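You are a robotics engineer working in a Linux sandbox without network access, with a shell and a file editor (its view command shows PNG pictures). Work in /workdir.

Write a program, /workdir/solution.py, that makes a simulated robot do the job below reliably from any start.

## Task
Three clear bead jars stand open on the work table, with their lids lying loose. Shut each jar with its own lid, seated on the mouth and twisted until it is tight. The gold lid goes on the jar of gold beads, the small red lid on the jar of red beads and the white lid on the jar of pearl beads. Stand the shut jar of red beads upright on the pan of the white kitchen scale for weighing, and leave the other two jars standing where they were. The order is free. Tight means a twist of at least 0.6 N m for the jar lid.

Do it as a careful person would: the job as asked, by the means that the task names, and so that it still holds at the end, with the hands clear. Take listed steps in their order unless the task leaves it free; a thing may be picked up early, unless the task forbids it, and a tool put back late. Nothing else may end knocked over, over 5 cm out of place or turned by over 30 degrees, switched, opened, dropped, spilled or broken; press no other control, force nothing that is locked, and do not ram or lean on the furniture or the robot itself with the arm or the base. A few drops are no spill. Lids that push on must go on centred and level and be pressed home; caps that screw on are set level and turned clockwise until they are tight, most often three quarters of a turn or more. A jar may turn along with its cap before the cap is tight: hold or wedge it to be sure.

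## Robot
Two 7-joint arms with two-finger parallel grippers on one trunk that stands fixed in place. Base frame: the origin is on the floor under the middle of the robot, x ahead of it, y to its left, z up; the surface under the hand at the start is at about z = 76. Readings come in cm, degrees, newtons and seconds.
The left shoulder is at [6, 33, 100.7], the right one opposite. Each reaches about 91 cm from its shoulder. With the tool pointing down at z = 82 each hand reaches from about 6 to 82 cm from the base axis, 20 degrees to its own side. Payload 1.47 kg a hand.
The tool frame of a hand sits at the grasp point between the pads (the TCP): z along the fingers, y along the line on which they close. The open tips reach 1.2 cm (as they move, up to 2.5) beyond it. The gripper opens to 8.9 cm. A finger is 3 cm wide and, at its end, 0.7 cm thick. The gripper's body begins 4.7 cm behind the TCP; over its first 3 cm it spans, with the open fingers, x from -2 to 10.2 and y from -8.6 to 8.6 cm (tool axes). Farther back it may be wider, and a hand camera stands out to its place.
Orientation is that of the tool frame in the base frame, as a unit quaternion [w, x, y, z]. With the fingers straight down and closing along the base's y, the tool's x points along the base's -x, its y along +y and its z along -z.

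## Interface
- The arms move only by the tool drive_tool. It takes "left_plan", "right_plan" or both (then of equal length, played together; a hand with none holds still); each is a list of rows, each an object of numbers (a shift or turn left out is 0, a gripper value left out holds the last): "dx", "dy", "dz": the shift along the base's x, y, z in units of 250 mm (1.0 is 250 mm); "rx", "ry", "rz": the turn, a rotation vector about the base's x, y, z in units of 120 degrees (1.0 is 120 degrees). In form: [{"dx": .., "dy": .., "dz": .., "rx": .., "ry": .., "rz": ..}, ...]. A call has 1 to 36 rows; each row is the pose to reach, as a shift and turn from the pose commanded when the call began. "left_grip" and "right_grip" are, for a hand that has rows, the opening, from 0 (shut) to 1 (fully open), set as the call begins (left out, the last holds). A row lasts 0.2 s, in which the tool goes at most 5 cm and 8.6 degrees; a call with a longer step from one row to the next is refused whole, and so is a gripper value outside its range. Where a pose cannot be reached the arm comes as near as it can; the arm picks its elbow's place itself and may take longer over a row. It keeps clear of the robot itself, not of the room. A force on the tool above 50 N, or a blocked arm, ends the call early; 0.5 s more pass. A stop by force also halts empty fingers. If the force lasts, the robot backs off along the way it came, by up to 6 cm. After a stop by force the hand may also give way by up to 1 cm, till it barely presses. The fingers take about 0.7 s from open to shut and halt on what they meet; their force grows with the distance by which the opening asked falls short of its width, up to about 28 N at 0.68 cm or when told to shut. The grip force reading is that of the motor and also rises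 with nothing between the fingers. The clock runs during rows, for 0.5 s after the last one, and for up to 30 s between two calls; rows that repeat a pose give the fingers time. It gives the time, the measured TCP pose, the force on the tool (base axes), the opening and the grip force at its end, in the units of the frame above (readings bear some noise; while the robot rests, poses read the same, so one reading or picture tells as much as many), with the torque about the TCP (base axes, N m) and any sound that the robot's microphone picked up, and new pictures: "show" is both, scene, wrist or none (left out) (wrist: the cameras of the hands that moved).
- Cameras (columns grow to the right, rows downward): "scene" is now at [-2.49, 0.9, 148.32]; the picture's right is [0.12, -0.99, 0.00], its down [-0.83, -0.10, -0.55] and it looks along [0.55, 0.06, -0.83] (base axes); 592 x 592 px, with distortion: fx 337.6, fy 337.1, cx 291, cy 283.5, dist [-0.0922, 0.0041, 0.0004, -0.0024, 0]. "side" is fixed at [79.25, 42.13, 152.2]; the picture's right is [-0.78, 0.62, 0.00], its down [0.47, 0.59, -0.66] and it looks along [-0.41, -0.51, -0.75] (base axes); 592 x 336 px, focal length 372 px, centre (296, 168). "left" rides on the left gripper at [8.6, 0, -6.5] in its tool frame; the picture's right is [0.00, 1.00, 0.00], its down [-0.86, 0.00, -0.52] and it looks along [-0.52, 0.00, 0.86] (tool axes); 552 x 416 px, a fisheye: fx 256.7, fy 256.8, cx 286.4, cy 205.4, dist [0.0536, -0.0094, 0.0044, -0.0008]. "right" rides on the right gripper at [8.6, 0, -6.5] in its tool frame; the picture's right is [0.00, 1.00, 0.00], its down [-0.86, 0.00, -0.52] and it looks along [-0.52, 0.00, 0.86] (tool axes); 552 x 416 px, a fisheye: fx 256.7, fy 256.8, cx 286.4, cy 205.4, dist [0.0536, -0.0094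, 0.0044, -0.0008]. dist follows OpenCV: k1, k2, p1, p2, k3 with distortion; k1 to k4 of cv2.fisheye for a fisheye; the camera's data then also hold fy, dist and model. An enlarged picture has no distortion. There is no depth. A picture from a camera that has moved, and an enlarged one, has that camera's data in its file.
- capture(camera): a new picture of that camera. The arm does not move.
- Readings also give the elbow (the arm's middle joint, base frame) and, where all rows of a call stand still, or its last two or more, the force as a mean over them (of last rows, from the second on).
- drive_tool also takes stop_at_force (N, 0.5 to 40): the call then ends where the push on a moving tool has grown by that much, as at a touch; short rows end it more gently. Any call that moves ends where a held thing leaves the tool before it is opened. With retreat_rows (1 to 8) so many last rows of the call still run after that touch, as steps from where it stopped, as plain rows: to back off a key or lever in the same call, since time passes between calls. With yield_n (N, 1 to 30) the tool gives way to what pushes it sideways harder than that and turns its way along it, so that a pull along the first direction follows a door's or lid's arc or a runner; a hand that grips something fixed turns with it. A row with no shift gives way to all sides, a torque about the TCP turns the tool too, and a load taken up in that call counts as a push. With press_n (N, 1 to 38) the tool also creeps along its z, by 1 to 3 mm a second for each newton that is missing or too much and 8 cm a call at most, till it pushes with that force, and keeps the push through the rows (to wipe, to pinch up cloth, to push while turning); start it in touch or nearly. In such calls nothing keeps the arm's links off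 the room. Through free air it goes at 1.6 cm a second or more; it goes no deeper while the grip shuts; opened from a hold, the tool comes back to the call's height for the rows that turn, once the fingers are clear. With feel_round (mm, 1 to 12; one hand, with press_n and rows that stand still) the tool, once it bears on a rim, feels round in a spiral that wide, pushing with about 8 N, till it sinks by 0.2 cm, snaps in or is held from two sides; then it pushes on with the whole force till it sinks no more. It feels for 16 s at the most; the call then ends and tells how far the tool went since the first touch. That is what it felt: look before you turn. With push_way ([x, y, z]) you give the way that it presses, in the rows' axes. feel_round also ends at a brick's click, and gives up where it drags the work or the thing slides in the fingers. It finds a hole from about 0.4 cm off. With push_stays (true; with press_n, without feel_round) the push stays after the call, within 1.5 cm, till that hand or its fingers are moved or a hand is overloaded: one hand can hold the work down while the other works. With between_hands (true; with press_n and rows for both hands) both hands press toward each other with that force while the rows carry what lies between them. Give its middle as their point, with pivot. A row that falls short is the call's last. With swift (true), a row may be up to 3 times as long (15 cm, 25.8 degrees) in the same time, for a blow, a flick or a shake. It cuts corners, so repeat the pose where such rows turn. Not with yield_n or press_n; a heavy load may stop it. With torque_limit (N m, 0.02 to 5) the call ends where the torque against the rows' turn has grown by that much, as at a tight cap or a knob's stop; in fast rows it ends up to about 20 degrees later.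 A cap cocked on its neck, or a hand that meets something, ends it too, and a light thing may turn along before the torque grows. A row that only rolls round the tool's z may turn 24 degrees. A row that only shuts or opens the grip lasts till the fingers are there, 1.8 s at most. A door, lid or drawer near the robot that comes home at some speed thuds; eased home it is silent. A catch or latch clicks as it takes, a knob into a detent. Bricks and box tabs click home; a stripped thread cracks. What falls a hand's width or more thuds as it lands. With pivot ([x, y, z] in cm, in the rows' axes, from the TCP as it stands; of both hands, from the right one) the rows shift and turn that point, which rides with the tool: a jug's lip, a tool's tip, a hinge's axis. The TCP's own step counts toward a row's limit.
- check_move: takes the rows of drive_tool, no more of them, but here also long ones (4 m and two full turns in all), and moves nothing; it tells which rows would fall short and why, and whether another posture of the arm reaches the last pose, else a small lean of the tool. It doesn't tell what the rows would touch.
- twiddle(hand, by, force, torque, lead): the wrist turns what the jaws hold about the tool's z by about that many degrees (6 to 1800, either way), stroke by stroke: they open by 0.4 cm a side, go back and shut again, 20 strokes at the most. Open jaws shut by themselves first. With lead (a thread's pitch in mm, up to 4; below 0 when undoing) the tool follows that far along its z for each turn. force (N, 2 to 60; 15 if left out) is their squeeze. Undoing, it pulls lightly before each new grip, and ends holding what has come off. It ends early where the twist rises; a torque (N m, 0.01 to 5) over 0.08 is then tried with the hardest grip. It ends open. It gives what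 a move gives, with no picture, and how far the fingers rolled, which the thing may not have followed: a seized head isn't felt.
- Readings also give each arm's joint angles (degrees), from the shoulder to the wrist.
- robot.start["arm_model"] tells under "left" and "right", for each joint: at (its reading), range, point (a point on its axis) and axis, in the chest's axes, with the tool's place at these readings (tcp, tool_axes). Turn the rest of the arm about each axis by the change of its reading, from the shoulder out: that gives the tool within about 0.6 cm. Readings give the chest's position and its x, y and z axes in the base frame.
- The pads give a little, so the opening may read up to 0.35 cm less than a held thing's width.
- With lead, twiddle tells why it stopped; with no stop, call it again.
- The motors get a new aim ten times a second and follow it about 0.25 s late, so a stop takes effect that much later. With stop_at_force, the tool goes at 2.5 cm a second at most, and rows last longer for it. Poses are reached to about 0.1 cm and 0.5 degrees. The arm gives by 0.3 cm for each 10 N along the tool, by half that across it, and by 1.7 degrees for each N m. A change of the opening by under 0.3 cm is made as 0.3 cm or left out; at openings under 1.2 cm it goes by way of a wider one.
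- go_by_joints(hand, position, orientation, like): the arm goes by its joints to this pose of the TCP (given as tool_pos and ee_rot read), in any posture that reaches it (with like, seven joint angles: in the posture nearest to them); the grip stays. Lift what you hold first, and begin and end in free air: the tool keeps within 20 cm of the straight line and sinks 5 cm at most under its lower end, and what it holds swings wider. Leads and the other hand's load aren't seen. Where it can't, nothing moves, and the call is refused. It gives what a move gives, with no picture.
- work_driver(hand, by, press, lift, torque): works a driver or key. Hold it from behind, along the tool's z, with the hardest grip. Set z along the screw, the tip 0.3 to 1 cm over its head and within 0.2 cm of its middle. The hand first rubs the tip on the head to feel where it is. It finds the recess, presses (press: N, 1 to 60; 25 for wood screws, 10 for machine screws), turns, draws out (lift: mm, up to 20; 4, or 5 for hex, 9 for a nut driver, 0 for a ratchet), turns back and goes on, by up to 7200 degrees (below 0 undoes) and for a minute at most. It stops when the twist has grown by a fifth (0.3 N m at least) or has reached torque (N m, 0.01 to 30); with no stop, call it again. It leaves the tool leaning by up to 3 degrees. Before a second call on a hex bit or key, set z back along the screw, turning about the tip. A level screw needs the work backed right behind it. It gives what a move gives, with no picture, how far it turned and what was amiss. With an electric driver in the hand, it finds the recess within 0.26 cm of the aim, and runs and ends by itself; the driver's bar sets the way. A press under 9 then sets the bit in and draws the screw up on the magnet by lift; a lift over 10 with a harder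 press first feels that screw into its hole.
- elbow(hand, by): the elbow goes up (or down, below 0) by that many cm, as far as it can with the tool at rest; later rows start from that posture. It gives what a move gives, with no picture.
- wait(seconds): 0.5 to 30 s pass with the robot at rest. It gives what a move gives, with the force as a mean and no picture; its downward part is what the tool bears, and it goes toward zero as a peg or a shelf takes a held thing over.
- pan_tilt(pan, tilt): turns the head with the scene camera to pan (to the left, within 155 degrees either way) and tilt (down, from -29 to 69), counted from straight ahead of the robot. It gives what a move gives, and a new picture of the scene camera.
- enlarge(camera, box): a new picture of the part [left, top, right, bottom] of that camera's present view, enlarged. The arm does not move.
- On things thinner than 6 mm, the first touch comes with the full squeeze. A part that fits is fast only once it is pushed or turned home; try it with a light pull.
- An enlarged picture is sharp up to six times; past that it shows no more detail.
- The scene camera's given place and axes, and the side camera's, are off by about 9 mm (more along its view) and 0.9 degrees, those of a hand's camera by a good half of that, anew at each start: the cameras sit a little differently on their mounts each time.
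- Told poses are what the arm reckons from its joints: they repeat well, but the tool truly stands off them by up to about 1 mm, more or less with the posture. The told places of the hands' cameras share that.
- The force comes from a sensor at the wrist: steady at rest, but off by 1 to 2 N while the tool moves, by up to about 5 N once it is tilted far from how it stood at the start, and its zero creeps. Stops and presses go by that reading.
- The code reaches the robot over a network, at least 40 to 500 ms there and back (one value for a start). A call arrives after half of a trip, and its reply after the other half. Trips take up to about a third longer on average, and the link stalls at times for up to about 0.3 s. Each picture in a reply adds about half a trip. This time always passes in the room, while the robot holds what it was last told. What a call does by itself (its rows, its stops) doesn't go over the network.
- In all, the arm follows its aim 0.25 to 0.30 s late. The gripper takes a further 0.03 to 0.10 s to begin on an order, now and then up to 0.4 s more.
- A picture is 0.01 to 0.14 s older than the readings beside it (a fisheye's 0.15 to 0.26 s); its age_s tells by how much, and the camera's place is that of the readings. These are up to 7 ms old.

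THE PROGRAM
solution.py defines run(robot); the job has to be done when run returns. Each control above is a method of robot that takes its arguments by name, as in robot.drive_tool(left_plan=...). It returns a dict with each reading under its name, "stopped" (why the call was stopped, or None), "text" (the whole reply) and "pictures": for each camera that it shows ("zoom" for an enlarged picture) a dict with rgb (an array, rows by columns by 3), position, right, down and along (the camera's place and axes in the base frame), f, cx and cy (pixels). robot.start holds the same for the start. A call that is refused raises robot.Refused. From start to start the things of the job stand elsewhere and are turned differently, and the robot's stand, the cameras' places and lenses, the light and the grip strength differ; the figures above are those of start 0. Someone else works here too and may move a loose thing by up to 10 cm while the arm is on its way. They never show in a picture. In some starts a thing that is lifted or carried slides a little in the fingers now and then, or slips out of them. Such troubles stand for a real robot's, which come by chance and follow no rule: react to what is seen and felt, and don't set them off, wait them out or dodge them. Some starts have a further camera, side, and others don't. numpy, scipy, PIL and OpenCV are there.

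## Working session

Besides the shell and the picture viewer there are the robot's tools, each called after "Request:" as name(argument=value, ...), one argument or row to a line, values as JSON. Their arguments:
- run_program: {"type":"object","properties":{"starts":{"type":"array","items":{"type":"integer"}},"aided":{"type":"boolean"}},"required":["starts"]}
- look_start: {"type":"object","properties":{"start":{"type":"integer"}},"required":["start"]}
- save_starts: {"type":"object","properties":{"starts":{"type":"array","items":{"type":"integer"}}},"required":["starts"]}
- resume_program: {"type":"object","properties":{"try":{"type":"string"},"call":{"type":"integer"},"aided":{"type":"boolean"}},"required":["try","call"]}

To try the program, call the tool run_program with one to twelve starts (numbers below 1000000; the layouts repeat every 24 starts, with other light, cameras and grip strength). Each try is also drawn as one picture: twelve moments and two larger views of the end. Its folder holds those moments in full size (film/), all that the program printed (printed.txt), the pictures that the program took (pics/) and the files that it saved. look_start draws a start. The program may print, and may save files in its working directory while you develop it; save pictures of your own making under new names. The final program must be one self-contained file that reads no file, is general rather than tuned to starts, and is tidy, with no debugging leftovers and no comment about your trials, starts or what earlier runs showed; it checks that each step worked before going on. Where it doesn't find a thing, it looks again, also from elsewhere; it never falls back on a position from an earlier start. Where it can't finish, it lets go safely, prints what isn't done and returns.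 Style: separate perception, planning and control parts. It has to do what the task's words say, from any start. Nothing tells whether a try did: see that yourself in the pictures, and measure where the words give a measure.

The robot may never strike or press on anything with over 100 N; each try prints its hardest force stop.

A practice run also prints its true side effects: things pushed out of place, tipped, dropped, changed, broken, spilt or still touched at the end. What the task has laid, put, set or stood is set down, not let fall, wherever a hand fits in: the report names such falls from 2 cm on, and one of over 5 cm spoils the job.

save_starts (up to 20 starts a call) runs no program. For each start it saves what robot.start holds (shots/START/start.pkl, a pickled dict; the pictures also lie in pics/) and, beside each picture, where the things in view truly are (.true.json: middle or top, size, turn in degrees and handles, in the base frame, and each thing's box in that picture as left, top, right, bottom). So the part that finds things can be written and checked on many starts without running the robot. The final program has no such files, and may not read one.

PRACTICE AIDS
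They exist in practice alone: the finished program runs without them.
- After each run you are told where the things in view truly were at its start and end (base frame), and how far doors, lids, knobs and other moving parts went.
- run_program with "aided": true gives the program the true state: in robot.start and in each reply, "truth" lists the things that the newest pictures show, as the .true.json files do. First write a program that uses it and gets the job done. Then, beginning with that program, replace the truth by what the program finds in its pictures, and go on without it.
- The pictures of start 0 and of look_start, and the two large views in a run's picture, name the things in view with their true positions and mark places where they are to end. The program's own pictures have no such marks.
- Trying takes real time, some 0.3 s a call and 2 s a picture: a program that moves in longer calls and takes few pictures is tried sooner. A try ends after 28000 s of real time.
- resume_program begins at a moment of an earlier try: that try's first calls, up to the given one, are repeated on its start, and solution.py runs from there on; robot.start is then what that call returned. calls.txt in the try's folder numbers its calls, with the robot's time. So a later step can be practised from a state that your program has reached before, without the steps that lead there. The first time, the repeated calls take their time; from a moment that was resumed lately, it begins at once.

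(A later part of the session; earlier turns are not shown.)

```bash
cd /workdir && cat src/c_planning.py src/d_control.py
```

```text
# ======================================================================================
# Planning. A pose is (x, y, z, heading, pitch) of the TCP; costs are infinite where
# a pose is out of reach or touches something, and grow as its room shrinks.
# ======================================================================================

PARKED = {"left": np.array([38.0, 47.0, 106.0, -100.0, 90.0]), "right": np.array([38.0, -47.0, 106.0, 100.0, 90.0])}
TRAVEL_Z = 98.0
OPEN_FOR = {"jar": 7.3, "lid": 6.4}
OPEN_TO_REGRIP = 5.6
SIDE_GRIPS = ((13.0, 4.8, 0.0), (14.0, 5.6, 1.0))  # pitch, height over the jar's foot, cost
STROKES = ((30, -30, 0.0), (15, -40, 0.3), (40, -15, 0.3), (20, -20, 0.8), (0, -35, 1.2), (35, 0, 1.2))
CARRY_COST = 8.0


def other_hand(hand):
    return HANDS[1 - HANDS.index(hand)]


def make_poses(points, z, heading, pitch):
    points = np.asarray(points, float)
    return np.stack(np.broadcast_arrays(points[..., 0], points[..., 1], z, heading, pitch), -1).astype(float)


def raised(poses, z):
    return make_poses(poses, z, poses[..., 3], poses[..., 4])


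def top_grip(kind, foot, heading, pitch):
    """The pose for taking a jar or a lid from above, with the fingers straight down or leaning."""
    sine, cosine = np.sin(np.radians(pitch)), np.cos(np.radians(pitch))
    height = 6.3 if kind == "jar" else 0.2 + fingertip_length(2 * LID_RADIUS) * sine + 1.55 * cosine
    return make_poses(foot[:2] - 1.5 * np.asarray(cosine)[..., None] * unit(heading), foot[2] + height, heading, pitch)


def side_grip(foot, heading, pitch, height):
    """The pose for holding a jar still, with its mouth left free."""
    return make_poses(foot[:2] - 1.0 * unit(heading), foot[2] + height, heading, pitch)


def load_spheres(kind, feet):
    """Balls that cover a carried jar or lid."""
    ring = unit(np.arange(0, 360, 45.0))
    balls = [(*(1.7 * way), 0.65, 0.65) for way in ring]
    if kind == "jar":
        balls = [(*(1.9 * way), 0.9, 0.9) for way in ring] + [(0, 0, 3.0, 2.8), (0, 0, 6.4, 2.8)]
    return np.array(balls) + np.c_[feet, np.zeros(len(feet))][:, None]


def gap_between(balls, others):
    """For each set of balls, its distance from the other arm. Finger may come close to finger."""
    squares = (balls[..., :3] ** 2).sum(-1)[..., None] + (others[:, :3] ** 2).sum(1) - 2 * balls[..., :3] @ others[:, :3].T
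    gaps = np.sqrt(np.maximum(squares, 0)) - balls[..., 3:] - others[:, 3]
    gaps[..., :FINGER_BALLS, :FINGER_BALLS] += 1.5
    return gaps.min((-2, -1))


def pinch(room, least):
    return np.where(room < least, np.inf, 4.0 * np.maximum(1 - (room - least) / 1.5, 0) ** 2)


@dataclass
class Carry:
    """Take a thing from above and set it down elsewhere, without turning it."""
    cost: float
    hand: str
    thing: tuple
    grip: np.ndarray
    route: np.ndarray
    goal: np.ndarray


@dataclass
class Capping:
    """Hold a jar with one hand and screw its lid on with the other, in strokes between two headings."""
    cost: float
    hand: str
    colour: str
    hold: np.ndarray
    stroke: tuple
    grip: np.ndarray = None
    route: np.ndarray = None


class Planner:
    def __init__(self, arms):
        self.arms = arms
        self.parked = {hand: self.postures(hand, PARKED[hand][None])[0][0] for hand in HANDS}
        self.setbacks = []

    def unwound(self, hand, poses):
        """The poses with headings between which the wrist can turn without passing its stop."""
        outward = bearing(poses[..., :2] - self.arms[hand].shoulder[:2])
        return make_poses(poses, poses[..., 2], outward + wrap(poses[..., 3] - outward), poses[..., 4])

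    def postures(self, hand, poses):
        """Joint angles for the poses, and which are in reach. A level hand needs a rolled forearm."""
        arm = self.arms[hand]
        aside = wrap(poses[:, 3] - bearing(poses[:, :2] - arm.shoulder[:2])) * arm.axes[0, 2]
        roll = np.where(poses[:, 4] < 40, np.sign(aside) * 100.0, 0.0)
        return arm.inverse(poses[:, :3], tool_frame(poses[:, 3], poses[:, 4]), roll)

    def resting(self, hand):
        return self.arms[hand].spheres(self.parked[hand], OPEN_FOR["jar"])[0]

    def assess(self, table, hand, poses, opening, without, other, load=None):
        """The cost of each pose, given the balls of the other arm and of any load."""
        arm, shape, poses = self.arms[hand], poses.shape[:-1], poses.reshape(-1, 5)
        joints, reached = self.postures(hand, poses)
        balls = arm.spheres(joints, opening)
        reached &= (balls[:, FINGER_BALLS:, 2] - balls[:, FINGER_BALLS:, 3]).min(1) > TABLE_Z + 0.2
        if load is not None:
            balls = np.concatenate([balls, load], 1)
        to_limits = np.minimum(joints - arm.limits[:, 0], arm.limits[:, 1] - joints).min(1)
        cost = np.maximum(1 - to_limits / 20, 0) + 2 * np.maximum(1 - (joints[:, 3] - 40) / 15, 0)
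        cost += np.maximum(1 - np.abs(joints[:, 5]) / 20, 0) * np.abs(np.sin(np.radians(joints[:, 4]))) * 6
        cost += pinch(table.room(balls, without).min(1), 0.3) + pinch(gap_between(balls, other), 0.3)
        cost += 4.0 * np.clip(1.0 - table.room_in_clutter(balls).min(1), 0, 4)
        return np.where(reached, cost, np.inf).reshape(shape)

    def assess_descent(self, table, hand, poses, opening, without, other):
        """The cost of coming straight down onto each pose from the travelling height."""
        column = np.stack([raised(poses, z) for z in np.linspace(poses[..., 2], TRAVEL_Z, 4)])
        return self.assess(table, hand, column, opening, without, other).max(0)

    def swing_is_clear(self, table, hand, start, end, other):
        """Whether the arm can go straight from one posture to another."""
        balls = self.arms[hand].spheres(np.linspace(start, end, 20), OPEN_FOR["jar"])
        return table.room(balls).min() > 2.0 and gap_between(balls, other).min() > 1.0

    def shyness(self, what, hand, headings):
        """An extra cost for going about something in a way that has already failed."""
        return sum(6.0 * (np.abs(wrap(headings - heading)) < 20) for failed, by, heading in self.setbacks
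                   if (failed, by) == (what, hand))

    def route(self, table, hand, thing, start, end, lifts, other):
        """Cost and poses of the best level way for a held thing, at the first lift that has a good one."""
        start, end = self.unwound(hand, start), self.unwound(hand, end)
        steps = max(2, int(distance(start[:2], end[:2]) / 1.6))
        along = (end[:2] - start[:2]) / steps
        across = 1.6 * unit(bearing(along) + 90)
        rows, columns = np.meshgrid(np.arange(-7, steps + 8), np.arange(-13, 14), indexing="ij")
        places = (start[:2] + rows[..., None] * along + columns[..., None] * across).reshape(-1, 2)
        share = distance(places, start[:2]) / (distance(places, start[:2]) + distance(places, end[:2]) + 1e-9)
        cells = np.arange(rows.size).reshape(rows.shape)
        first, last = cells[7, 13], cells[7 + steps, 13]
        pairs = ((cells[1:], cells[:-1]), (cells[:, 1:], cells[:, :-1]),
                 (cells[1:, 1:], cells[:-1, :-1]), (cells[1:, :-1], cells[:-1, 1:]))
        one, two = (np.concatenate([pair[side].ravel() for pair in pairs]) for side in (0, 1))
        best = np.inf, None
        for number, lift in enumerate(lifts):
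            poses = make_poses(places, start[2] + lift, start[3] + share * (end[3] - start[3]), start[4])
            load = load_spheres(thing[0], poses[:, :3] - start[:3] + table.feet[thing])
            costs = self.assess(table, hand, poses, 2 * SIZES[thing[0]][0], [thing], other, load)
            weights = distance(places[one], places[two]) * (1 + costs[one] + costs[two])
            usable = np.isfinite(weights)
            graph = sparse.coo_matrix((weights[usable], (one[usable], two[usable])), (rows.size,) * 2)
            lengths, before = csgraph.dijkstra(graph, directed=False, indices=first, return_predecessors=True)
            if np.isfinite(lengths[last]):
                path = [last]
                while path[-1] != first:
                    path.append(before[path[-1]])
                cost = lengths[last] / 40 + 0.5 * costs[path].max() + 1.5 * number
                if cost < best[0]:
                    way = poses[path[::-1]]
                    way[1:-1] = (way[:-2] + 2 * way[1:-1] + way[2:]) / 4
                    best = cost, way
            if best[0] < 1.5 * (number + 2):
                break
        return best

    def carry(self, table, thing, goal):
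        """The best way to bring a jar or a lid to that foot point, or None."""
        kind, foot = thing[0], table.feet[thing]
        headings, pitches = (a.ravel() for a in np.meshgrid(np.arange(-180, 180, 10.0), [90.0, 80.0, 70.0, 60.0, 50.0]))
        takes, puts = top_grip(kind, foot, headings, pitches), top_grip(kind, goal, headings, pitches)
        options = []
        for hand in HANDS:
            other = self.resting(other_hand(hand))
            costs = sum(self.assess_descent(table, hand, poses, OPEN_FOR[kind], [thing], other) for poses in (takes, puts))
            costs = costs + (90 - pitches) / 15 + self.shyness(thing, hand, headings)
            costs[np.abs(self.unwound(hand, takes)[:, 3] - self.unwound(hand, puts)[:, 3]) > 1] = np.inf
            options += [(costs[n], hand, n) for n in np.flatnonzero(np.isfinite(costs))]
        lifts = (3.0,) if max(goal[2], foot[2]) > TABLE_Z + 1 else (1.3, 3.2)
        if kind == "lid":
            lifts = (3.2, 11.0)
        best = None
        for cost, hand, n in sorted(options)[:8]:
            if best and best.cost < cost + 2.0:
                break
            extra, route = self.route(table, hand, thing, takes[n], puts[n], lifts, self.resting(other_hand(hand)))
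            if cost + extra < (best.cost if best else np.inf):
                best = Carry(cost + extra, hand, thing, takes[n], route, goal)
        return best

    def holds(self, table, colour, hand):
        """The ways to hold a jar where it stands while `hand` screws, best first."""
        jar, lid, holder = ("jar", colour), ("lid", colour), other_hand(hand)
        foot, headings = table.feet[jar], np.arange(-130, 131, 10.0)
        screwing_z = top_grip("lid", foot, 0.0, 90.0)[2] + SHUT_JAR_HEIGHT - LID_HEIGHT
        poses = np.concatenate([side_grip(foot, headings, pitch, height) for pitch, height, _ in SIDE_GRIPS])
        costs = self.assess_descent(table, holder, poses, OPEN_FOR["jar"], [jar], self.resting(hand))
        costs += np.repeat([grip[2] for grip in SIDE_GRIPS], len(headings)) + self.shyness(jar, holder, poses[:, 3])
        turns = np.array([np.linspace(first, last, 4) for first, last, _ in STROKES])
        options = []
        for n in np.argsort(costs)[:min(8, np.isfinite(costs).sum())]:
            middle = self.unwound(hand, make_poses(foot, 0.0, poses[n, 3], 90.0))[3]
            screwing = make_poses(foot, screwing_z + np.array([0.0, 3.0])[:, None, None], middle + turns, 90.0)
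            extra = self.assess(table, hand, screwing, OPEN_TO_REGRIP, [jar, lid], self.holding(holder, poses[n]))
            extra[np.abs(self.unwound(hand, screwing)[..., 3] - screwing[..., 3]) > 1] = np.inf
            extra = extra.max((0, 2)) + [stroke[2] for stroke in STROKES]
            if np.isfinite(extra.min()):
                stroke = tuple(middle + turns[np.argmin(extra), [0, -1]])
                options.append(Capping(costs[n] + extra.min(), hand, colour, poses[n], stroke))
        return sorted(options, key=lambda option: option.cost)

    def holding(self, hand, pose):
        return self.arms[hand].spheres(self.postures(hand, pose[None])[0], 2 * JAR_RADIUS)[0]

    def with_lid(self, table, plan):
        """The plan with a way to fetch the lid while the jar is held, or None."""
        hand, lid = plan.hand, ("lid", plan.colour)
        if plan.colour in table.lidded:
            seat = table.feet["jar", plan.colour] + [0, 0, SEATED_JAR_HEIGHT - LID_HEIGHT]
            return replace(plan, grip=top_grip("lid", seat, np.mean(plan.stroke), 90.0))
        other = self.holding(other_hand(hand), plan.hold)
        grips = self.unwound(hand, top_grip("lid", table.feet[lid], np.arange(-180, 180, 10.0), 90.0))
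        over_jar = top_grip("lid", table.feet["jar", plan.colour], np.mean(plan.stroke), 90.0)
        costs = self.assess_descent(table, hand, grips, OPEN_FOR["lid"], [lid], other)
        costs += np.abs(grips[:, 3] - over_jar[3]) / 120 + self.shyness(lid, hand, grips[:, 3])
        for n in np.argsort(costs)[:min(3, np.isfinite(costs).sum())]:
            above = self.postures(hand, raised(grips[[n]], TRAVEL_Z))[0][0]
            if self.swing_is_clear(table, hand, self.parked[hand], above, other):
                extra, route = self.route(table, hand, lid, grips[n], over_jar, (11.0, 15.0, 20.0), other)
                if route is not None:
                    return replace(plan, cost=plan.cost + costs[n] + extra, grip=grips[n], route=route)
        return None

    def capping(self, table, colour):
        """The best way to shut a jar where it stands, or None. If the lid has to be brought
        nearer first, the plan has no grip."""
        options = []
        for hand in HANDS:
            holds = self.holds(table, colour, hand)
            options += [replace(plan, cost=plan.cost + CARRY_COST + 4.0) for plan in holds[:1]]
            for plan in holds[:4]:
                if plan.cost + 1.5 < min(option.cost for option in options):
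                    options += filter(None, [self.with_lid(table, plan)])
        return min(options, key=lambda option: option.cost, default=None)

    def shift(self, table, thing, colour):
        """Cost and carry of moving a thing to where a jar can then be shut most easily, or None."""
        foot, spots = table.feet[thing], table.free_spots(thing)
        spots = spots[distance(spots, foot) > 3.0]
        prospects = []
        for spot in spots[np.argsort(distance(spots, foot))]:
            if any(distance(spot, tried) < 5.0 for _, tried in prospects):
                continue
            plan = self.capping(table.with_thing_at(thing, spot), colour)
            prospects.append((plan.cost + distance(spot, foot) / 10 if plan else np.inf, spot))
            if min(cost for cost, _ in prospects) < 3.5 + distance(spot, foot) / 10:
                break
        trips = 2 if thing[0] == "jar" and thing[1] != "red" and thing[1] not in table.homes else 1
        for cost, spot in sorted(prospects, key=lambda prospect: prospect[0])[:5]:
            carry = self.carry(table, thing, spot) if np.isfinite(cost) else None
            if carry:
                return cost + trips * CARRY_COST + 0.3 * carry.cost, carry
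        return None

    def next_step(self, table):
        """What to do next: a Capping, a Carry, or None if nothing more can be done."""
        for colour in table.shut & set(table.homes):
            carry = ("jar", colour) in table.feet and self.carry(table, ("jar", colour), table.homes[colour])
            if carry:
                return carry
        waiting = [c for c in COLOURS if c not in table.shut and ("jar", c) in table.feet
                   and (("lid", c) in table.feet or c in table.lidded)]
        plans = {colour: self.capping(table, colour) for colour in waiting}
        options = [(plan.cost, plan) for plan in plans.values() if plan and plan.grip is not None]
        if min((cost for cost, _ in options), default=np.inf) > CARRY_COST + 4.0:
            if "red" in table.shut and ("jar", "red") in table.feet and table.scale and not table.red_is_on_pan():
                carry = self.carry(table, ("jar", "red"), table.pan())
                if carry:
                    return carry
            for colour, plan in plans.items():
                things = [("jar", colour)] + ([("lid", colour)] if plan and plan.grip is None else [])
                options += filter(None, [self.shift(table, thing, colour) for thing in things])
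        return min(options, key=lambda option: option[0], default=(None, None))[1]


# ======================================================================================
# Control
# ======================================================================================

LOOKOUTS = (((48, 16, 100, -175), (60, 8, 100, -50), (58, 22, 100, 95)),
            ((40, 8, 102, -90), (52, 36, 100, -120), (44, 28, 104, 130), (62, 14, 102, 20)))
HALFWAY = {"left": np.array([48.0, 26.0, 104.0, 0.0, 90.0]), "right": np.array([48.0, -26.0, 104.0, 0.0, 90.0])}
LOOK_FROM = {"jar": 8.7, "lid": 11.5}
ENOUGH_TWIST, MOST_TWIST = 0.66, 1.3
THREAD_PITCH = 0.3


class Setback(Exception):
    """A step hasn't worked out. `blame` names the way of going about it that should be shunned."""

    def __init__(self, message, blame=None):
        super().__init__(message)
        self.blame = blame


class Rig:
    """The robot's controls in terms of poses. It keeps the newest readings and each hand's aim."""

    def __init__(self, robot, planner):
        self.robot, self.planner, self.readings = robot, planner, robot.start
        self.aims = {hand: self.placement(hand) for hand in HANDS}
        self.mounts, self.zooms = {}, []

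    def read(self, hand, name):
        return np.array(self.readings[f"{hand}_{name}"], float)

    def placement(self, hand):
        return self.read(hand, "tool_pos"), Rotation.from_quat(np.roll(self.read(hand, "ee_rot"), -1)).as_matrix()

    def as_pose(self, hand, position, frame):
        pitch = np.degrees(np.arctan2(-frame[2, 2], frame[2, 0]))
        return self.planner.unwound(hand, np.r_[position, bearing(frame[:, 1]) + 90, pitch])

    def pose(self, hand):
        return self.as_pose(hand, *self.placement(hand))

    def aim(self, hand):
        return self.as_pose(hand, *self.aims[hand])

    def balls(self, hand):
        return self.planner.arms[hand].spheres(self.read(hand, "joint angles"), self.read(hand, "grip_width"))[0]

    def call(self, control, **arguments):
        try:
            reply = getattr(self.robot, control)(**arguments)
        except self.robot.Refused as refusal:
            raise Setback(f"{control} was refused: {refusal}") from refusal
        if "left_tool_pos" in reply:
            self.readings = reply
        return reply

    def swing(self, hand, pose):
        """One call of go_by_joints, through free air."""
        frame = tool_frame(pose[3], pose[4])
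        reply = self.call("go_by_joints", hand=hand, position=pose[:3].tolist(),
                          orientation=np.roll(Rotation.from_matrix(frame).as_quat(), 1).tolist(),
                          like=self.planner.postures(hand, pose[None])[0][0].tolist())
        self.aims[hand] = self.placement(hand) if reply["stopped"] else (pose[:3], frame)
        if distance(self.read(hand, "tool_pos"), pose[:3]) > 1.0:
            raise Setback(f"the {hand} hand didn't get through")

    def travel(self, hand, pose):
        """Swing to the pose; if that can't be done in one go, by way of an easy posture."""
        try:
            self.swing(hand, pose)
        except Setback:
            self.swing(hand, HALFWAY[hand])
            self.swing(hand, pose)

    def drive(self, hand, poses, **options):
        """One call of drive_tool with a row for each pose. Gives why it stopped, if it did."""
        position, frame = self.aims[hand]
        frames = tool_frame(poses[:, 3], poses[:, 4])
        turns = np.degrees(Rotation.from_matrix(frames @ frame.T).as_rotvec())
        rows = [dict(zip(("dx", "dy", "dz", "rx", "ry", "rz"), row))
                for row in np.c_[(poses[:, :3] - position) / 25, turns / 120].tolist()]
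        stopped = self.call("drive_tool", **{f"{hand}_plan": rows}, **options)["stopped"]
        astray = stopped or "press_n" in options or distance(self.read(hand, "tool_pos"), poses[-1, :3]) > 0.6
        self.aims[hand] = self.placement(hand) if astray else (poses[-1, :3], frames[-1])
        return stopped

    def glide(self, hand, poses, step=1.5, turn=6.0, rest=0, **options):
        """Pass through the poses in rows of at most that many cm and degrees. Gives why it stopped, if it did."""
        way = self.planner.unwound(hand, np.vstack([self.aim(hand), poses]))
        legs = np.maximum(distance(way[1:, :3], way[:-1, :3]) / step, distance(way[1:, 3:], way[:-1, 3:]) / turn)
        clock = np.r_[0.0, np.cumsum(legs + 1e-6)]
        ticks = np.r_[np.linspace(0, clock[-1], int(np.ceil(clock[-1])) + 1)[1:], [clock[-1]] * rest]
        rows = np.stack([np.interp(ticks, clock, column) for column in way.T], 1)
        for part in np.array_split(rows, (len(rows) + 35) // 36):
            stopped = self.drive(hand, part, **options)
            if stopped:
                return stopped
        return None

    def move(self, hand, poses, **options):
        """A glide that has to get to its end."""
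        stopped = self.glide(hand, poses, **options)
        if stopped or distance(self.read(hand, "tool_pos"), np.atleast_2d(poses)[-1, :3]) > 0.6:
            lost = "left the tool" in (stopped or "")
            raise Setback(f"the {hand} hand " + ("has lost what it held" if lost else "was held up"))

    def grip(self, hand, opening):
        """Open or shut the fingers. Gives their width."""
        self.drive(hand, self.aim(hand)[None], **{f"{hand}_grip": opening / FULL_OPENING})
        return self.read(hand, "grip_width")

    def holds(self, hand, kind):
        return abs(self.read(hand, "grip_width") - 2 * SIZES[kind][0]) < 0.35 and self.read(hand, "finger_force") > 8

    def view(self, camera, box=None):
        """A new picture of that camera, or of a part of what it sees."""
        if box is None:
            picture = self.call("capture", camera=camera)["pictures"][camera]
        else:
            picture = self.call("enlarge", camera=camera, box=box)["pictures"]["zoom"]
        return self.as_view(picture, camera)

    def as_view(self, picture, camera):
        view = View(picture, camera, np.concatenate([self.balls(hand) for hand in HANDS]))
        view.correct(self.mounts.get(camera, np.zeros(6)))
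        return view

    def scene_views(self):
        """The left and the right half of the work area, enlarged from the head's camera."""
        if not self.zooms:
            view = self.as_view(self.call("pan_tilt", pan=0, tilt=46)["pictures"]["scene"], "scene")
            for middle in view.project(np.array([[57.0, 20.0, 80.0], [57.0, -20.0, 80.0]])):
                self.zooms.append([int(v) for v in np.r_[middle - 0.31 * view.lens["f"], middle + 0.31 * view.lens["f"]]])
        return [self.view("scene", box) for box in self.zooms]

    def lookout_views(self, lookouts):
        """Pictures of each hand's camera from these places, mirrored for the right hand."""
        views = []
        for hand, side in zip(HANDS, (1, -1)):
            for x, y, z, heading in lookouts:
                self.travel(hand, np.array([x, side * y, z, side * heading, 90.0]))
                self.call("wait", seconds=0.5)
                views.append(self.view(hand))
            self.travel(hand, PARKED[hand])
        return views


class Screwing:
    """Set a lid, which `hand` holds over a jar, on its mouth and turn it tight."""

    def __init__(self, rig, plan, foot, collar_shows):
        self.rig, self.hand, self.holder, self.colour = rig, plan.hand, other_hand(plan.hand), plan.colour
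        self.first, self.last = plan.stroke
        self.foot, self.held_at = foot, rig.read(self.holder, "tool_pos")
        self.collar = foot + [0, 0, COLLAR_HEIGHT]
        if collar_shows:
            self.collar, _ = fit_outline(rig.view(self.holder), "collar", self.colour, self.collar, 0.6, 0.8)
        self.seat_z = top_grip("lid", foot, 0.0, 90.0)[2] + SEATED_JAR_HEIGHT - LID_HEIGHT
        self.axis, self.turned = None, 0.0

    def measure_lid(self, expected):
        """Where the holding hand's camera sees the lid's top, counted from the jar's foot; or None."""
        origin = self.collar - [0, 0, COLLAR_HEIGHT] + self.rig.read(self.holder, "tool_pos") - self.held_at
        top, fit = fit_outline(self.rig.view(self.holder), "lid", self.colour, origin + expected, 0.9, 0.9)
        return top - origin if fit > 0.36 else None

    def lid_is_down(self):
        """Whether the lid is seen to sit over the jar's neck."""
        top = self.measure_lid(np.array([0, 0, SEATED_JAR_HEIGHT - 0.1]))
        return top is not None and distance(top[:2], 0) < 0.8 and -0.8 < top[2] - SEATED_JAR_HEIGHT < 0.27

    def seat(self):
        """Centre the lid over the mouth and lower it till it sinks over the neck."""
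        rig, hand = self.rig, self.hand
        on_rim = top_grip("lid", self.foot + [0, 0, JAR_HEIGHT], rig.aim(hand)[3], 90.0)
        resting = np.array([0, 0, JAR_HEIGHT + LID_HEIGHT])
        for _ in range(4):
            rig.glide(hand, on_rim + [0, 0, 0.7, 0, 0], step=0.8, rest=1, stop_at_force=6)
            top = self.measure_lid(resting + rig.pose(hand)[:3] - on_rim[:3])
            if top is not None:
                on_rim[:3] = rig.pose(hand)[:3] + resting - top
            rig.move(hand, on_rim + [0, 0, 0.3, 0, 0])
            rig.glide(hand, on_rim - [0, 0, 1.2, 0, 0], step=0.25, stop_at_force=3)
            if rig.holds(hand, "lid") and rig.pose(hand)[2] > on_rim[2] - 0.35:
                rig.drive(hand, np.tile(rig.aim(hand), (2, 1)), press_n=6, feel_round=3)
            if self.lid_is_down():
                return
            if not rig.holds(hand, "lid"):
                raise Setback("the lid has left the fingers")
            rig.move(hand, raised(rig.aim(hand), on_rim[2] + 0.7), step=0.4)
        raise Setback("the lid doesn't go over the jar's neck")

    def find_axis(self):
        """The seated lid's middle is under the TCP, unless the hand's camera shows that it has slid aside."""
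        self.axis = self.rig.pose(self.hand)[:2]
        top, fit = fit_outline(self.rig.view(self.hand), "lid", self.colour,
                               at_height(self.axis, self.foot[2] + SEATED_JAR_HEIGHT), 1.2)
        if fit > 0.45 and distance(top[:2], self.axis) > 0.3:
            self.axis = top[:2]

    def pose_at(self, heading, push=0.0):
        """The hand's pose at that heading, as deep as the thread has drawn the lid by now."""
        return make_poses(self.axis, self.seat_z - THREAD_PITCH * min(self.turned, 290) / 360 - push, heading, 90.0)

    def turn_to(self, heading, push, **options):
        start = self.rig.pose(self.hand)[3]
        deeper = THREAD_PITCH * (start - heading) / 360
        stopped = self.rig.glide(self.hand, self.pose_at(heading, push + deeper), **options)
        self.turned += start - self.rig.pose(self.hand)[3]
        return stopped

    def twist(self):
        return self.rig.read(self.hand, "wrist_torque")[2]

    def regrip(self):
        """Let go of the lid, turn back and take it again. Gives the twist that the empty hand reads."""
        self.rig.grip(self.hand, OPEN_TO_REGRIP)
        self.rig.move(self.hand, self.pose_at(self.first, -0.05), turn=8.0)
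        idle = self.twist()
        self.rig.grip(self.hand, 0.0)
        if not self.rig.holds(self.hand, "lid"):
            raise Setback("the lid isn't between the fingers")
        return idle

    def run_down(self):
        """Turn the lid clockwise in strokes, pressing it lightly, till it begins to bind."""
        while self.turned < 720:
            self.regrip()
            self.rig.move(self.hand, self.pose_at(self.first, 0.06))
            if self.turn_to(self.last, 0.08, turn=5.0, torque_limit=0.25):
                return
        raise Setback("the thread doesn't take")

    def tighten(self):
        """Inch the lid on till the twist, well over what is asked, leaps at the thread's end or grows no more."""
        best, strained = 0.0, 0.0
        for _ in range(4):
            idle, twist = self.regrip(), 0.0
            while self.rig.aim(self.hand)[3] > self.last + 1.0:
                step = 4.0 if twist < 0.3 else 1.5
                self.turn_to(self.rig.aim(self.hand)[3] - step, 0.0, turn=2.0, rest=1)
                twist = self.twist() - idle
                leapt = best > 0.4 and twist > max(best + 0.17, ENOUGH_TWIST + 0.08)
                best, strained = max(best, twist), strained + step * (twist > ENOUGH_TWIST)
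                if leapt or best > MOST_TWIST or strained > 24.0:
                    return best
        if best < ENOUGH_TWIST:
            raise Setback(f"the twist stays at {best:.2f} N m")
        return best
```

```bash
cd /workdir && cat src/e_job.py
```

```text
# ======================================================================================
# The job
# ======================================================================================

class Job:
    MOST_STEPS = 24

    def __init__(self, robot):
        chest = np.array(robot.start["chest position"], float)
        self.planner = Planner({hand: Arm(robot.start["arm_model"][hand], chest) for hand in HANDS})
        self.rig = Rig(robot, self.planner)
        self.table = Table()
        self.wary = True

    def undone(self):
        table = self.table
        parts = [f"the {colour} lid isn't screwed on" for colour in COLOURS if colour not in table.shut]
        parts += [f"the jar for the {colour} lid isn't back in its place" for colour in table.homes]
        if not table.red_is_on_pan():
            parts.append("the jar of red beads isn't on the scale")
        return parts

    def survey(self, thorough=False):
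        """Find everything on the table, from further lookouts if something is missing."""
        rig, table = self.rig, self.table
        before, views = table.feet, rig.scene_views()
        for lookouts in LOOKOUTS:
            views += rig.lookout_views(lookouts)
            rig.mounts = rig.mounts or find_mounts(table, views)
            table.scale = find_scale(table, views)
            table.feet = find_things(table, views)
            if table.scale and len(table.feet) == len(table.things()) and not thorough:
                break
        table.map_clutter(views)
        self.wary = any(distance(foot, before.get(thing, 0.0)) > 1.0 for thing, foot in table.feet.items())

    def notice_moves(self, views, but=None):
        """Raise a Setback if the views show a thing away from its place."""
        for thing, place in find_things(self.table, views).items():
            if self.wary and thing != but and 2.0 < distance(place, self.table.feet.get(thing, place)) < 13.0:
                raise Setback(f"the {thing[1]} {thing[0]} has been moved")

    def look_closely(self, hand, thing):
        """Where the thing under that hand is exactly. Neither it nor anything else may have been moved."""
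        table, view = self.table, self.rig.view(hand)
        foot = find_near(view, table, thing)
        if foot is None:
            table.misses.append((thing, table.feet[thing]))
            raise Setback(f"the {thing[1]} {thing[0]} isn't where it was")
        if thing[0] == "lid" and lies_upside_down(view, foot):
            table.misses.append((thing, table.feet[thing]))
            raise Setback(f"the {thing[1]} lid lies upside down")
        self.notice_moves(self.rig.scene_views(), but=thing)
        return foot

    def take(self, hand, thing, grip, kind):
        """Come down on a thing from above and shut the fingers on it, or on its lid if that is the `kind`.
        Gives the pose at which they hold it."""
        rig = self.rig
        try:
            rig.travel(hand, raised(grip, max(TRAVEL_Z, grip[2] + LOOK_FROM[kind])))
            rig.move(hand, raised(grip, grip[2] + LOOK_FROM[kind]), rest=1,
                     **{f"{hand}_grip": OPEN_FOR[kind] / FULL_OPENING})
            foot = self.look_closely(hand, thing)
            grip = grip + np.r_[foot - self.table.feet[thing], 0, 0]
            self.table.feet[thing] = foot
            rig.move(hand, [raised(grip, rig.aim(hand)[2] - 1.0), grip], step=0.5, stop_at_force=7)
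            rig.grip(hand, 0.0)
            if not rig.holds(hand, kind):
                raise Setback(f"the fingers haven't got the {thing[1]} {kind}")
        except Setback as setback:
            setback.blame = (thing, hand, grip[3])
            raise
        return grip

    def bring(self, hand, thing, route):
        """Lift what the hand holds and take it along the route."""
        rig = self.rig
        rig.move(hand, raised(rig.aim(hand), route[0, 2]), step=1.0)
        rig.move(hand, route[1:], step=1.4, turn=5.0)
        if not rig.holds(hand, thing[0]):
            raise Setback(f"the {thing[1]} {thing[0]} has left the fingers")

    def set_down(self, hand, pose):
        """Lower what the hand holds till it bears, which should be at about that pose."""
        rig = self.rig
        rig.move(hand, raised(pose, rig.aim(hand)[2]))
        if not rig.glide(hand, raised(pose, pose[2] - 1.0), step=0.35, stop_at_force=4):
            raise Setback("nothing bears what the hand sets down")

    def put_back(self, hand, thing, route, grip):
        """If the hand still holds the thing, retrace the route and set it down where it was taken."""
        rig = self.rig
        if rig.holds(hand, thing[0]):
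            reached = np.argmin(distance(route[:, :2], rig.pose(hand)[:2]))
            rig.glide(hand, np.vstack([raised(rig.aim(hand), route[0, 2]), route[reached::-1]]), step=1.2, turn=5.0)
            rig.glide(hand, raised(rig.aim(hand), grip[2] - 1.0), step=0.35, stop_at_force=4)

    def withdraw(self, hand, opening):
        """Let go, rise straight up and park the hand."""
        rig = self.rig
        if distance(rig.read(hand, "tool_pos"), PARKED[hand][:3]) < 2.0:
            return
        if abs(rig.read(hand, "grip_width") - opening) > 0.3:
            rig.grip(hand, opening)
        rig.glide(hand, raised(rig.aim(hand), max(TRAVEL_Z, rig.aim(hand)[2])), step=2.0)
        rig.travel(hand, PARKED[hand])

    def check_scale(self, hand, thing, goal):
        """Make sure that the scale is still under the jar that the hand holds over its pan."""
        table = self.table.with_thing_at(thing, goal + [0, 0, 1.2])
        scale = find_scale(table, [self.rig.view(hand)] + self.rig.scene_views())
        if self.wary and (scale is None or distance(scale[0], table.scale[0]) > 1.0):
            raise Setback("the scale isn't where it was")

    def carry(self, plan):
        rig, table, hand, thing, kind = self.rig, self.table, plan.hand, plan.thing, plan.thing[0]
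        try:
            grip = self.take(hand, thing, plan.grip, kind)
            start = table.feet[thing]
            if kind == "jar" and thing[1] != "red":
                table.homes.setdefault(thing[1], start)
            try:
                self.bring(hand, thing, plan.route)
                if table.on_scale(plan.goal):
                    self.check_scale(hand, thing, plan.goal)
                self.set_down(hand, grip + np.r_[plan.goal - start, 0, 0])
            except Setback:
                self.put_back(hand, thing, plan.route, grip)
                raise
            table.feet[thing] = plan.goal
            rig.grip(hand, OPEN_FOR[kind])
            rig.move(hand, raised(rig.aim(hand), rig.aim(hand)[2] + LOOK_FROM[kind]), rest=1)
            table.feet[thing] = self.look_closely(hand, thing)
            if kind == "jar" and distance(table.feet[thing], table.homes.get(thing[1], 0.0)) < 1.5:
                del table.homes[thing[1]]
        finally:
            self.withdraw(hand, OPEN_FOR[kind])

    def seat_lid(self, plan, screwing):
        """Take hold of the lid where it sits on its jar, or fetch it from the table and seat it."""
        table, hand, lid = self.table, plan.hand, ("lid", plan.colour)
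        if plan.colour in table.lidded:
            self.take(hand, ("jar", plan.colour), plan.grip, "lid")
            return
        grip = self.take(hand, lid, plan.grip, "lid")
        try:
            self.bring(hand, lid, plan.route)
            screwing.seat()
        except Setback:
            self.put_back(hand, lid, plan.route, grip)
            raise
        table.lidded.add(plan.colour)
        del table.feet[lid]

    def cap(self, plan):
        rig, table, hand, holder = self.rig, self.table, plan.hand, other_hand(plan.hand)
        jar = ("jar", plan.colour)
        try:
            self.take(holder, jar, plan.hold, "jar")
            screwing = Screwing(rig, plan, table.feet[jar], collar_shows=plan.colour not in table.lidded)
            try:
                self.seat_lid(plan, screwing)
                screwing.find_axis()
                screwing.run_down()
                twist = screwing.tighten()
                rig.grip(hand, OPEN_TO_REGRIP)
                rig.move(hand, screwing.pose_at(np.mean(plan.stroke), -0.05))
            finally:
                self.withdraw(hand, OPEN_TO_REGRIP)
            if not screwing.lid_is_down():
                raise Setback(f"the {plan.colour} lid isn't seen to sit down on its jar")
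            print(f"The {plan.colour} lid is on: turned {screwing.turned:.0f} degrees, to {twist:.2f} N m.")
            table.shut.add(plan.colour)
        finally:
            self.withdraw(holder, OPEN_FOR["jar"])

    def work(self):
        for hand in HANDS:
            self.rig.travel(hand, PARKED[hand])
            self.rig.grip(hand, OPEN_FOR["jar"])
        self.survey()
        stuck = False
        for _ in range(self.MOST_STEPS):
            step = self.planner.next_step(self.table)
            try:
                if step:
                    (self.cap if isinstance(step, Capping) else self.carry)(step)
                    self.wary = True
                elif not self.undone():
                    self.notice_moves(self.rig.scene_views())
                    return
                elif stuck:
                    return
                else:
                    self.survey(thorough=True)
            except Setback as setback:
                print(f"Looking again, as {setback}.")
                self.survey()
                if setback.blame and not self.wary:
                    self.planner.setbacks.append(setback.blame)
            stuck = step is None


def run(robot):
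    job = Job(robot)
    try:
        job.work()
    except Setback as setback:
        print(f"Giving up, as {setback}.")
    undone = job.undone()
    print("Not done: " + "; ".join(undone) + "." if undone else "All three jars are shut, and the red one is on the scale.")
```

```bash
cd /workdir && cat dev/hook.py && cat dev/tight.py dev/sumup.py && ls; ls runs tries 2>/dev/null | tail -30
```

```text
# ---- practice logging (not part of the final program) ----
import json as _json, time as _time
_LOG = open("trace.txt", "w")
def _say(*a):
    print(*a, file=_LOG, flush=True)
def _truth(reply):
    return [(t["name"].split()[0], *t["centre"], t.get("yaw"), t.get("tilt")) for t in reply.get("truth") or []
            if "centre" in t and ("jar" in t["name"] or t["name"] == "kitchen scale")]
_call = Rig.call
_N = [0]
def _logged(self, control, **a):
    _N[0] += 1
    try:
        r = _call(self, control, **a)
    except Setback as e:
        _say(_N[0], control, "REFUSED", e); raise
    h = a.get("hand") or ("left" if "left_plan" in a else "right" if "right_plan" in a else None)
    if h:
        o = other_hand(h)
        opts = {k: (round(v, 2) if isinstance(v, float) else v) for k, v in a.items() if not isinstance(v, (list, str))}
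        snd = [l for l in r["text"].split("\n") if "sound" in l.lower() or "hear" in l.lower()]
        _say(_N[0], "t%.1f" % r["t"], control[:5], h[0], len(a.get(h + "_plan", [])), opts, self.pose(h).round(2), "F", r[h + "_wrist_force"], "T", r[h + "_wrist_torque"],
             "w", r[h + "_grip_width"], r[h + "_finger_force"], "q", np.round(r[h + "_joint angles"]).astype(int), "| o", r[o + "_tool_pos"], r[o + "_wrist_force"], (r["stopped"] or "")[:110], snd or "")
    else:
        _say(_N[0], control, a.get("camera", ""), _truth(r) if a.get("camera") != "scene" else "")
    return r
Rig.call = _logged
def _wrap(owner, name, show):
    inner = owner[name] if isinstance(owner, dict) else getattr(owner, name)
    def outer(*a, **k):
        t = _time.process_time(); r = inner(*a, **k); text = show(r, *a, **k)
        if text: _say("  #", name, text, "[%.1fs]" % (_time.process_time() - t))
        return r
    owner.__setitem__(name, outer) if isinstance(owner, dict) else setattr(owner, name, outer)
np.set_printoptions(suppress=True, precision=2, linewidth=250)
_G = globals()
_wrap(_G, "find_things", lambda r, *a: " ".join("%s%s%s" % (k[0][0], k[1][0], v) for k, v in r.items()))
_wrap(_G, "find_scale", lambda r, *a: str(r))
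_wrap(_G, "find_mounts", lambda r, *a: _json.dumps({k: v.round(5).tolist() for k, v in r.items()}))
_wrap(_G, "find_near", lambda r, v, t, th, **k: "%s %s believed %s" % (th, r, t.feet[th]))
_wrap(_G, "fit_outline", lambda r, v, kind, c, centre, *a, **k: "%s %s %s from %s" % (kind, r[0], round(r[1], 2), centre) if v.pixel_size(r[0]) < 0.05 else "")
def _plan(p, *a):
    if isinstance(p, Carry):
        return "CARRY %s %s grip %s goal %s cost %.1f lift %.1f" % (p.thing, p.hand, p.grip, p.goal, p.cost, p.route[0, 2] - p.grip[2])
    return "CAP %s %s hold %s stroke %s grip %s cost %.1f lift %.1f" % (p.colour, p.hand, p.hold, np.round(p.stroke), p.grip, p.cost, p.route[0, 2] - p.grip[2] if p.route is not None else 0) if p else "NONE"
_wrap(Planner, "next_step", _plan)
_wrap(Screwing, "measure_lid", lambda r, *a: "%s" % (r,))
_wrap(Screwing, "seat", lambda r, self: "%s %s z %.2f heading %.0f" % (self.colour, self.rig.pose(self.hand)[:2], self.rig.pose(self.hand)[2], self.rig.pose(self.holder)[3]))
_wrap(Screwing, "find_axis", lambda r, self: "%s" % (self.axis - self.rig.pose(self.hand)[:2]))
Job.MOST_STEPS = 10
import sys,re,numpy as np
# the tightening steps of each capping: heading:twist, holder's force
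def vec(t): return np.array([float(x) for x in t.replace(',',' ').split()])
for run in sys.argv[1:]:
    L=open(run+'/trace.txt').read().split('\n'); out=None
    for i,l in enumerate(L):
        if '# seat' in l:
            tcp=vec(re.search(r'\[([^]]*)\]',l).group(1)); cap=[x for x in L[i-4:i] if 'capture' in x][-1]
            lids=[vec(t) for t in re.findall(r"\('jar', ([^)]*)\)",cap)]; lids=[t for t in lids if np.hypot(*(t[:2]-tcp))<2]
            out='%s %s tcp-true %s foot-true %s:'%(run[-7:],l.split()[2][0],*([(tcp-lids[0][:2]).round(2),(foot[:2]-lids[0][:2]).round(2)] if lids else ['?','?'])); on=False
        elif "# find_near ('jar'" in l and 'None' not in l: foot=vec(re.search(r'\) \[([^]]*)\]',l).group(1))
        elif out and ' drive ' in l:
            p=vec(re.search(r'\} \[([^]]*)\]',l).group(1)); T=vec(re.search(r' T \[([^]]*)\]',l).group(1)); F=vec(re.search(r' F \[([^]]*)\]',l).group(1))
            if 'torque_limit' in l and 'stopped' in l: on=True; out+=' bind %.2f |'%T[2]
            elif on and '{}' in l and float(re.search(r' w (\S+)',l).group(1))<5: out+=' %.0f:%.2f'%(p[3],T[2])+('(F%.0f)'%np.linalg.norm(F) if np.linalg.norm(F)>6 else '')
            elif on and '_grip' in l and ': 0.0' in l: out+=' /%sN'%re.search(r' w \S+ (\S+)',l).group(1)
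        elif out and 'go_by' in l: print(out); out=None
import sys,re
for run in sys.argv[1:]:
    print('==',run); out=''
    for l in open(run+'/trace.txt'):
        l=re.sub(r' +',' ',l).replace('[ ','[').replace(' ]',']')
        if 'next_step' in l:
            if out: print(out)
            w=l.split(); g=re.findall(r'\[([^]]*)\]',l)
            out=('CAP %s %s hold%s'%(w[3],w[4][0],g[0].split()[3]) if w[2]=='CAP' else 'CARRY %s %s ->%s'%(w[3][2:-2],w[4][1:-2],g[1]) if w[2]=='CARRY' else 'NONE')+' c'+(w[w.index('cost')+1] if 'cost' in w else '')+' '+w[-1]
        elif 'measure_lid' in l: out+=' '+l.split('measure_lid ')[1].rsplit(' [',1)[0]
        elif '# seat' in l: out+=' z'+l.split(' z ')[1].split()[0]
        elif 'feel_round' in l: out+=' FEEL'
        elif 'left the tool' in l: out+=' SLIP@'+l.split()[0]
        elif 'REFUSED' in l: out+=' REFUSED@'+l.split()[0]
        elif 'stopped' in l and 'as much as was asked' not in l and 'torque' not in l.split('stopped')[1]: out+=' STOP@'+l.split()[0]
        elif '# find_near' in l and 'None' in l: out+=' MISS'
    print(out)
dev
pics
runs
shots
solution.py
src
start0
015_start7
016_start0
016_start3
016_start5
017_start2
017_start4
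017_start6
017_start7
017_start8
017_start9
018_start10
018_start11
018_start6
018_start9
019_start9
020_start10
020_start11
020_start12
020_start13
020_start6
021_start14
021_start15
021_start16
021_start17
021_start18
021_start19
021_start20
021_start21
021_start22
021_start23
```

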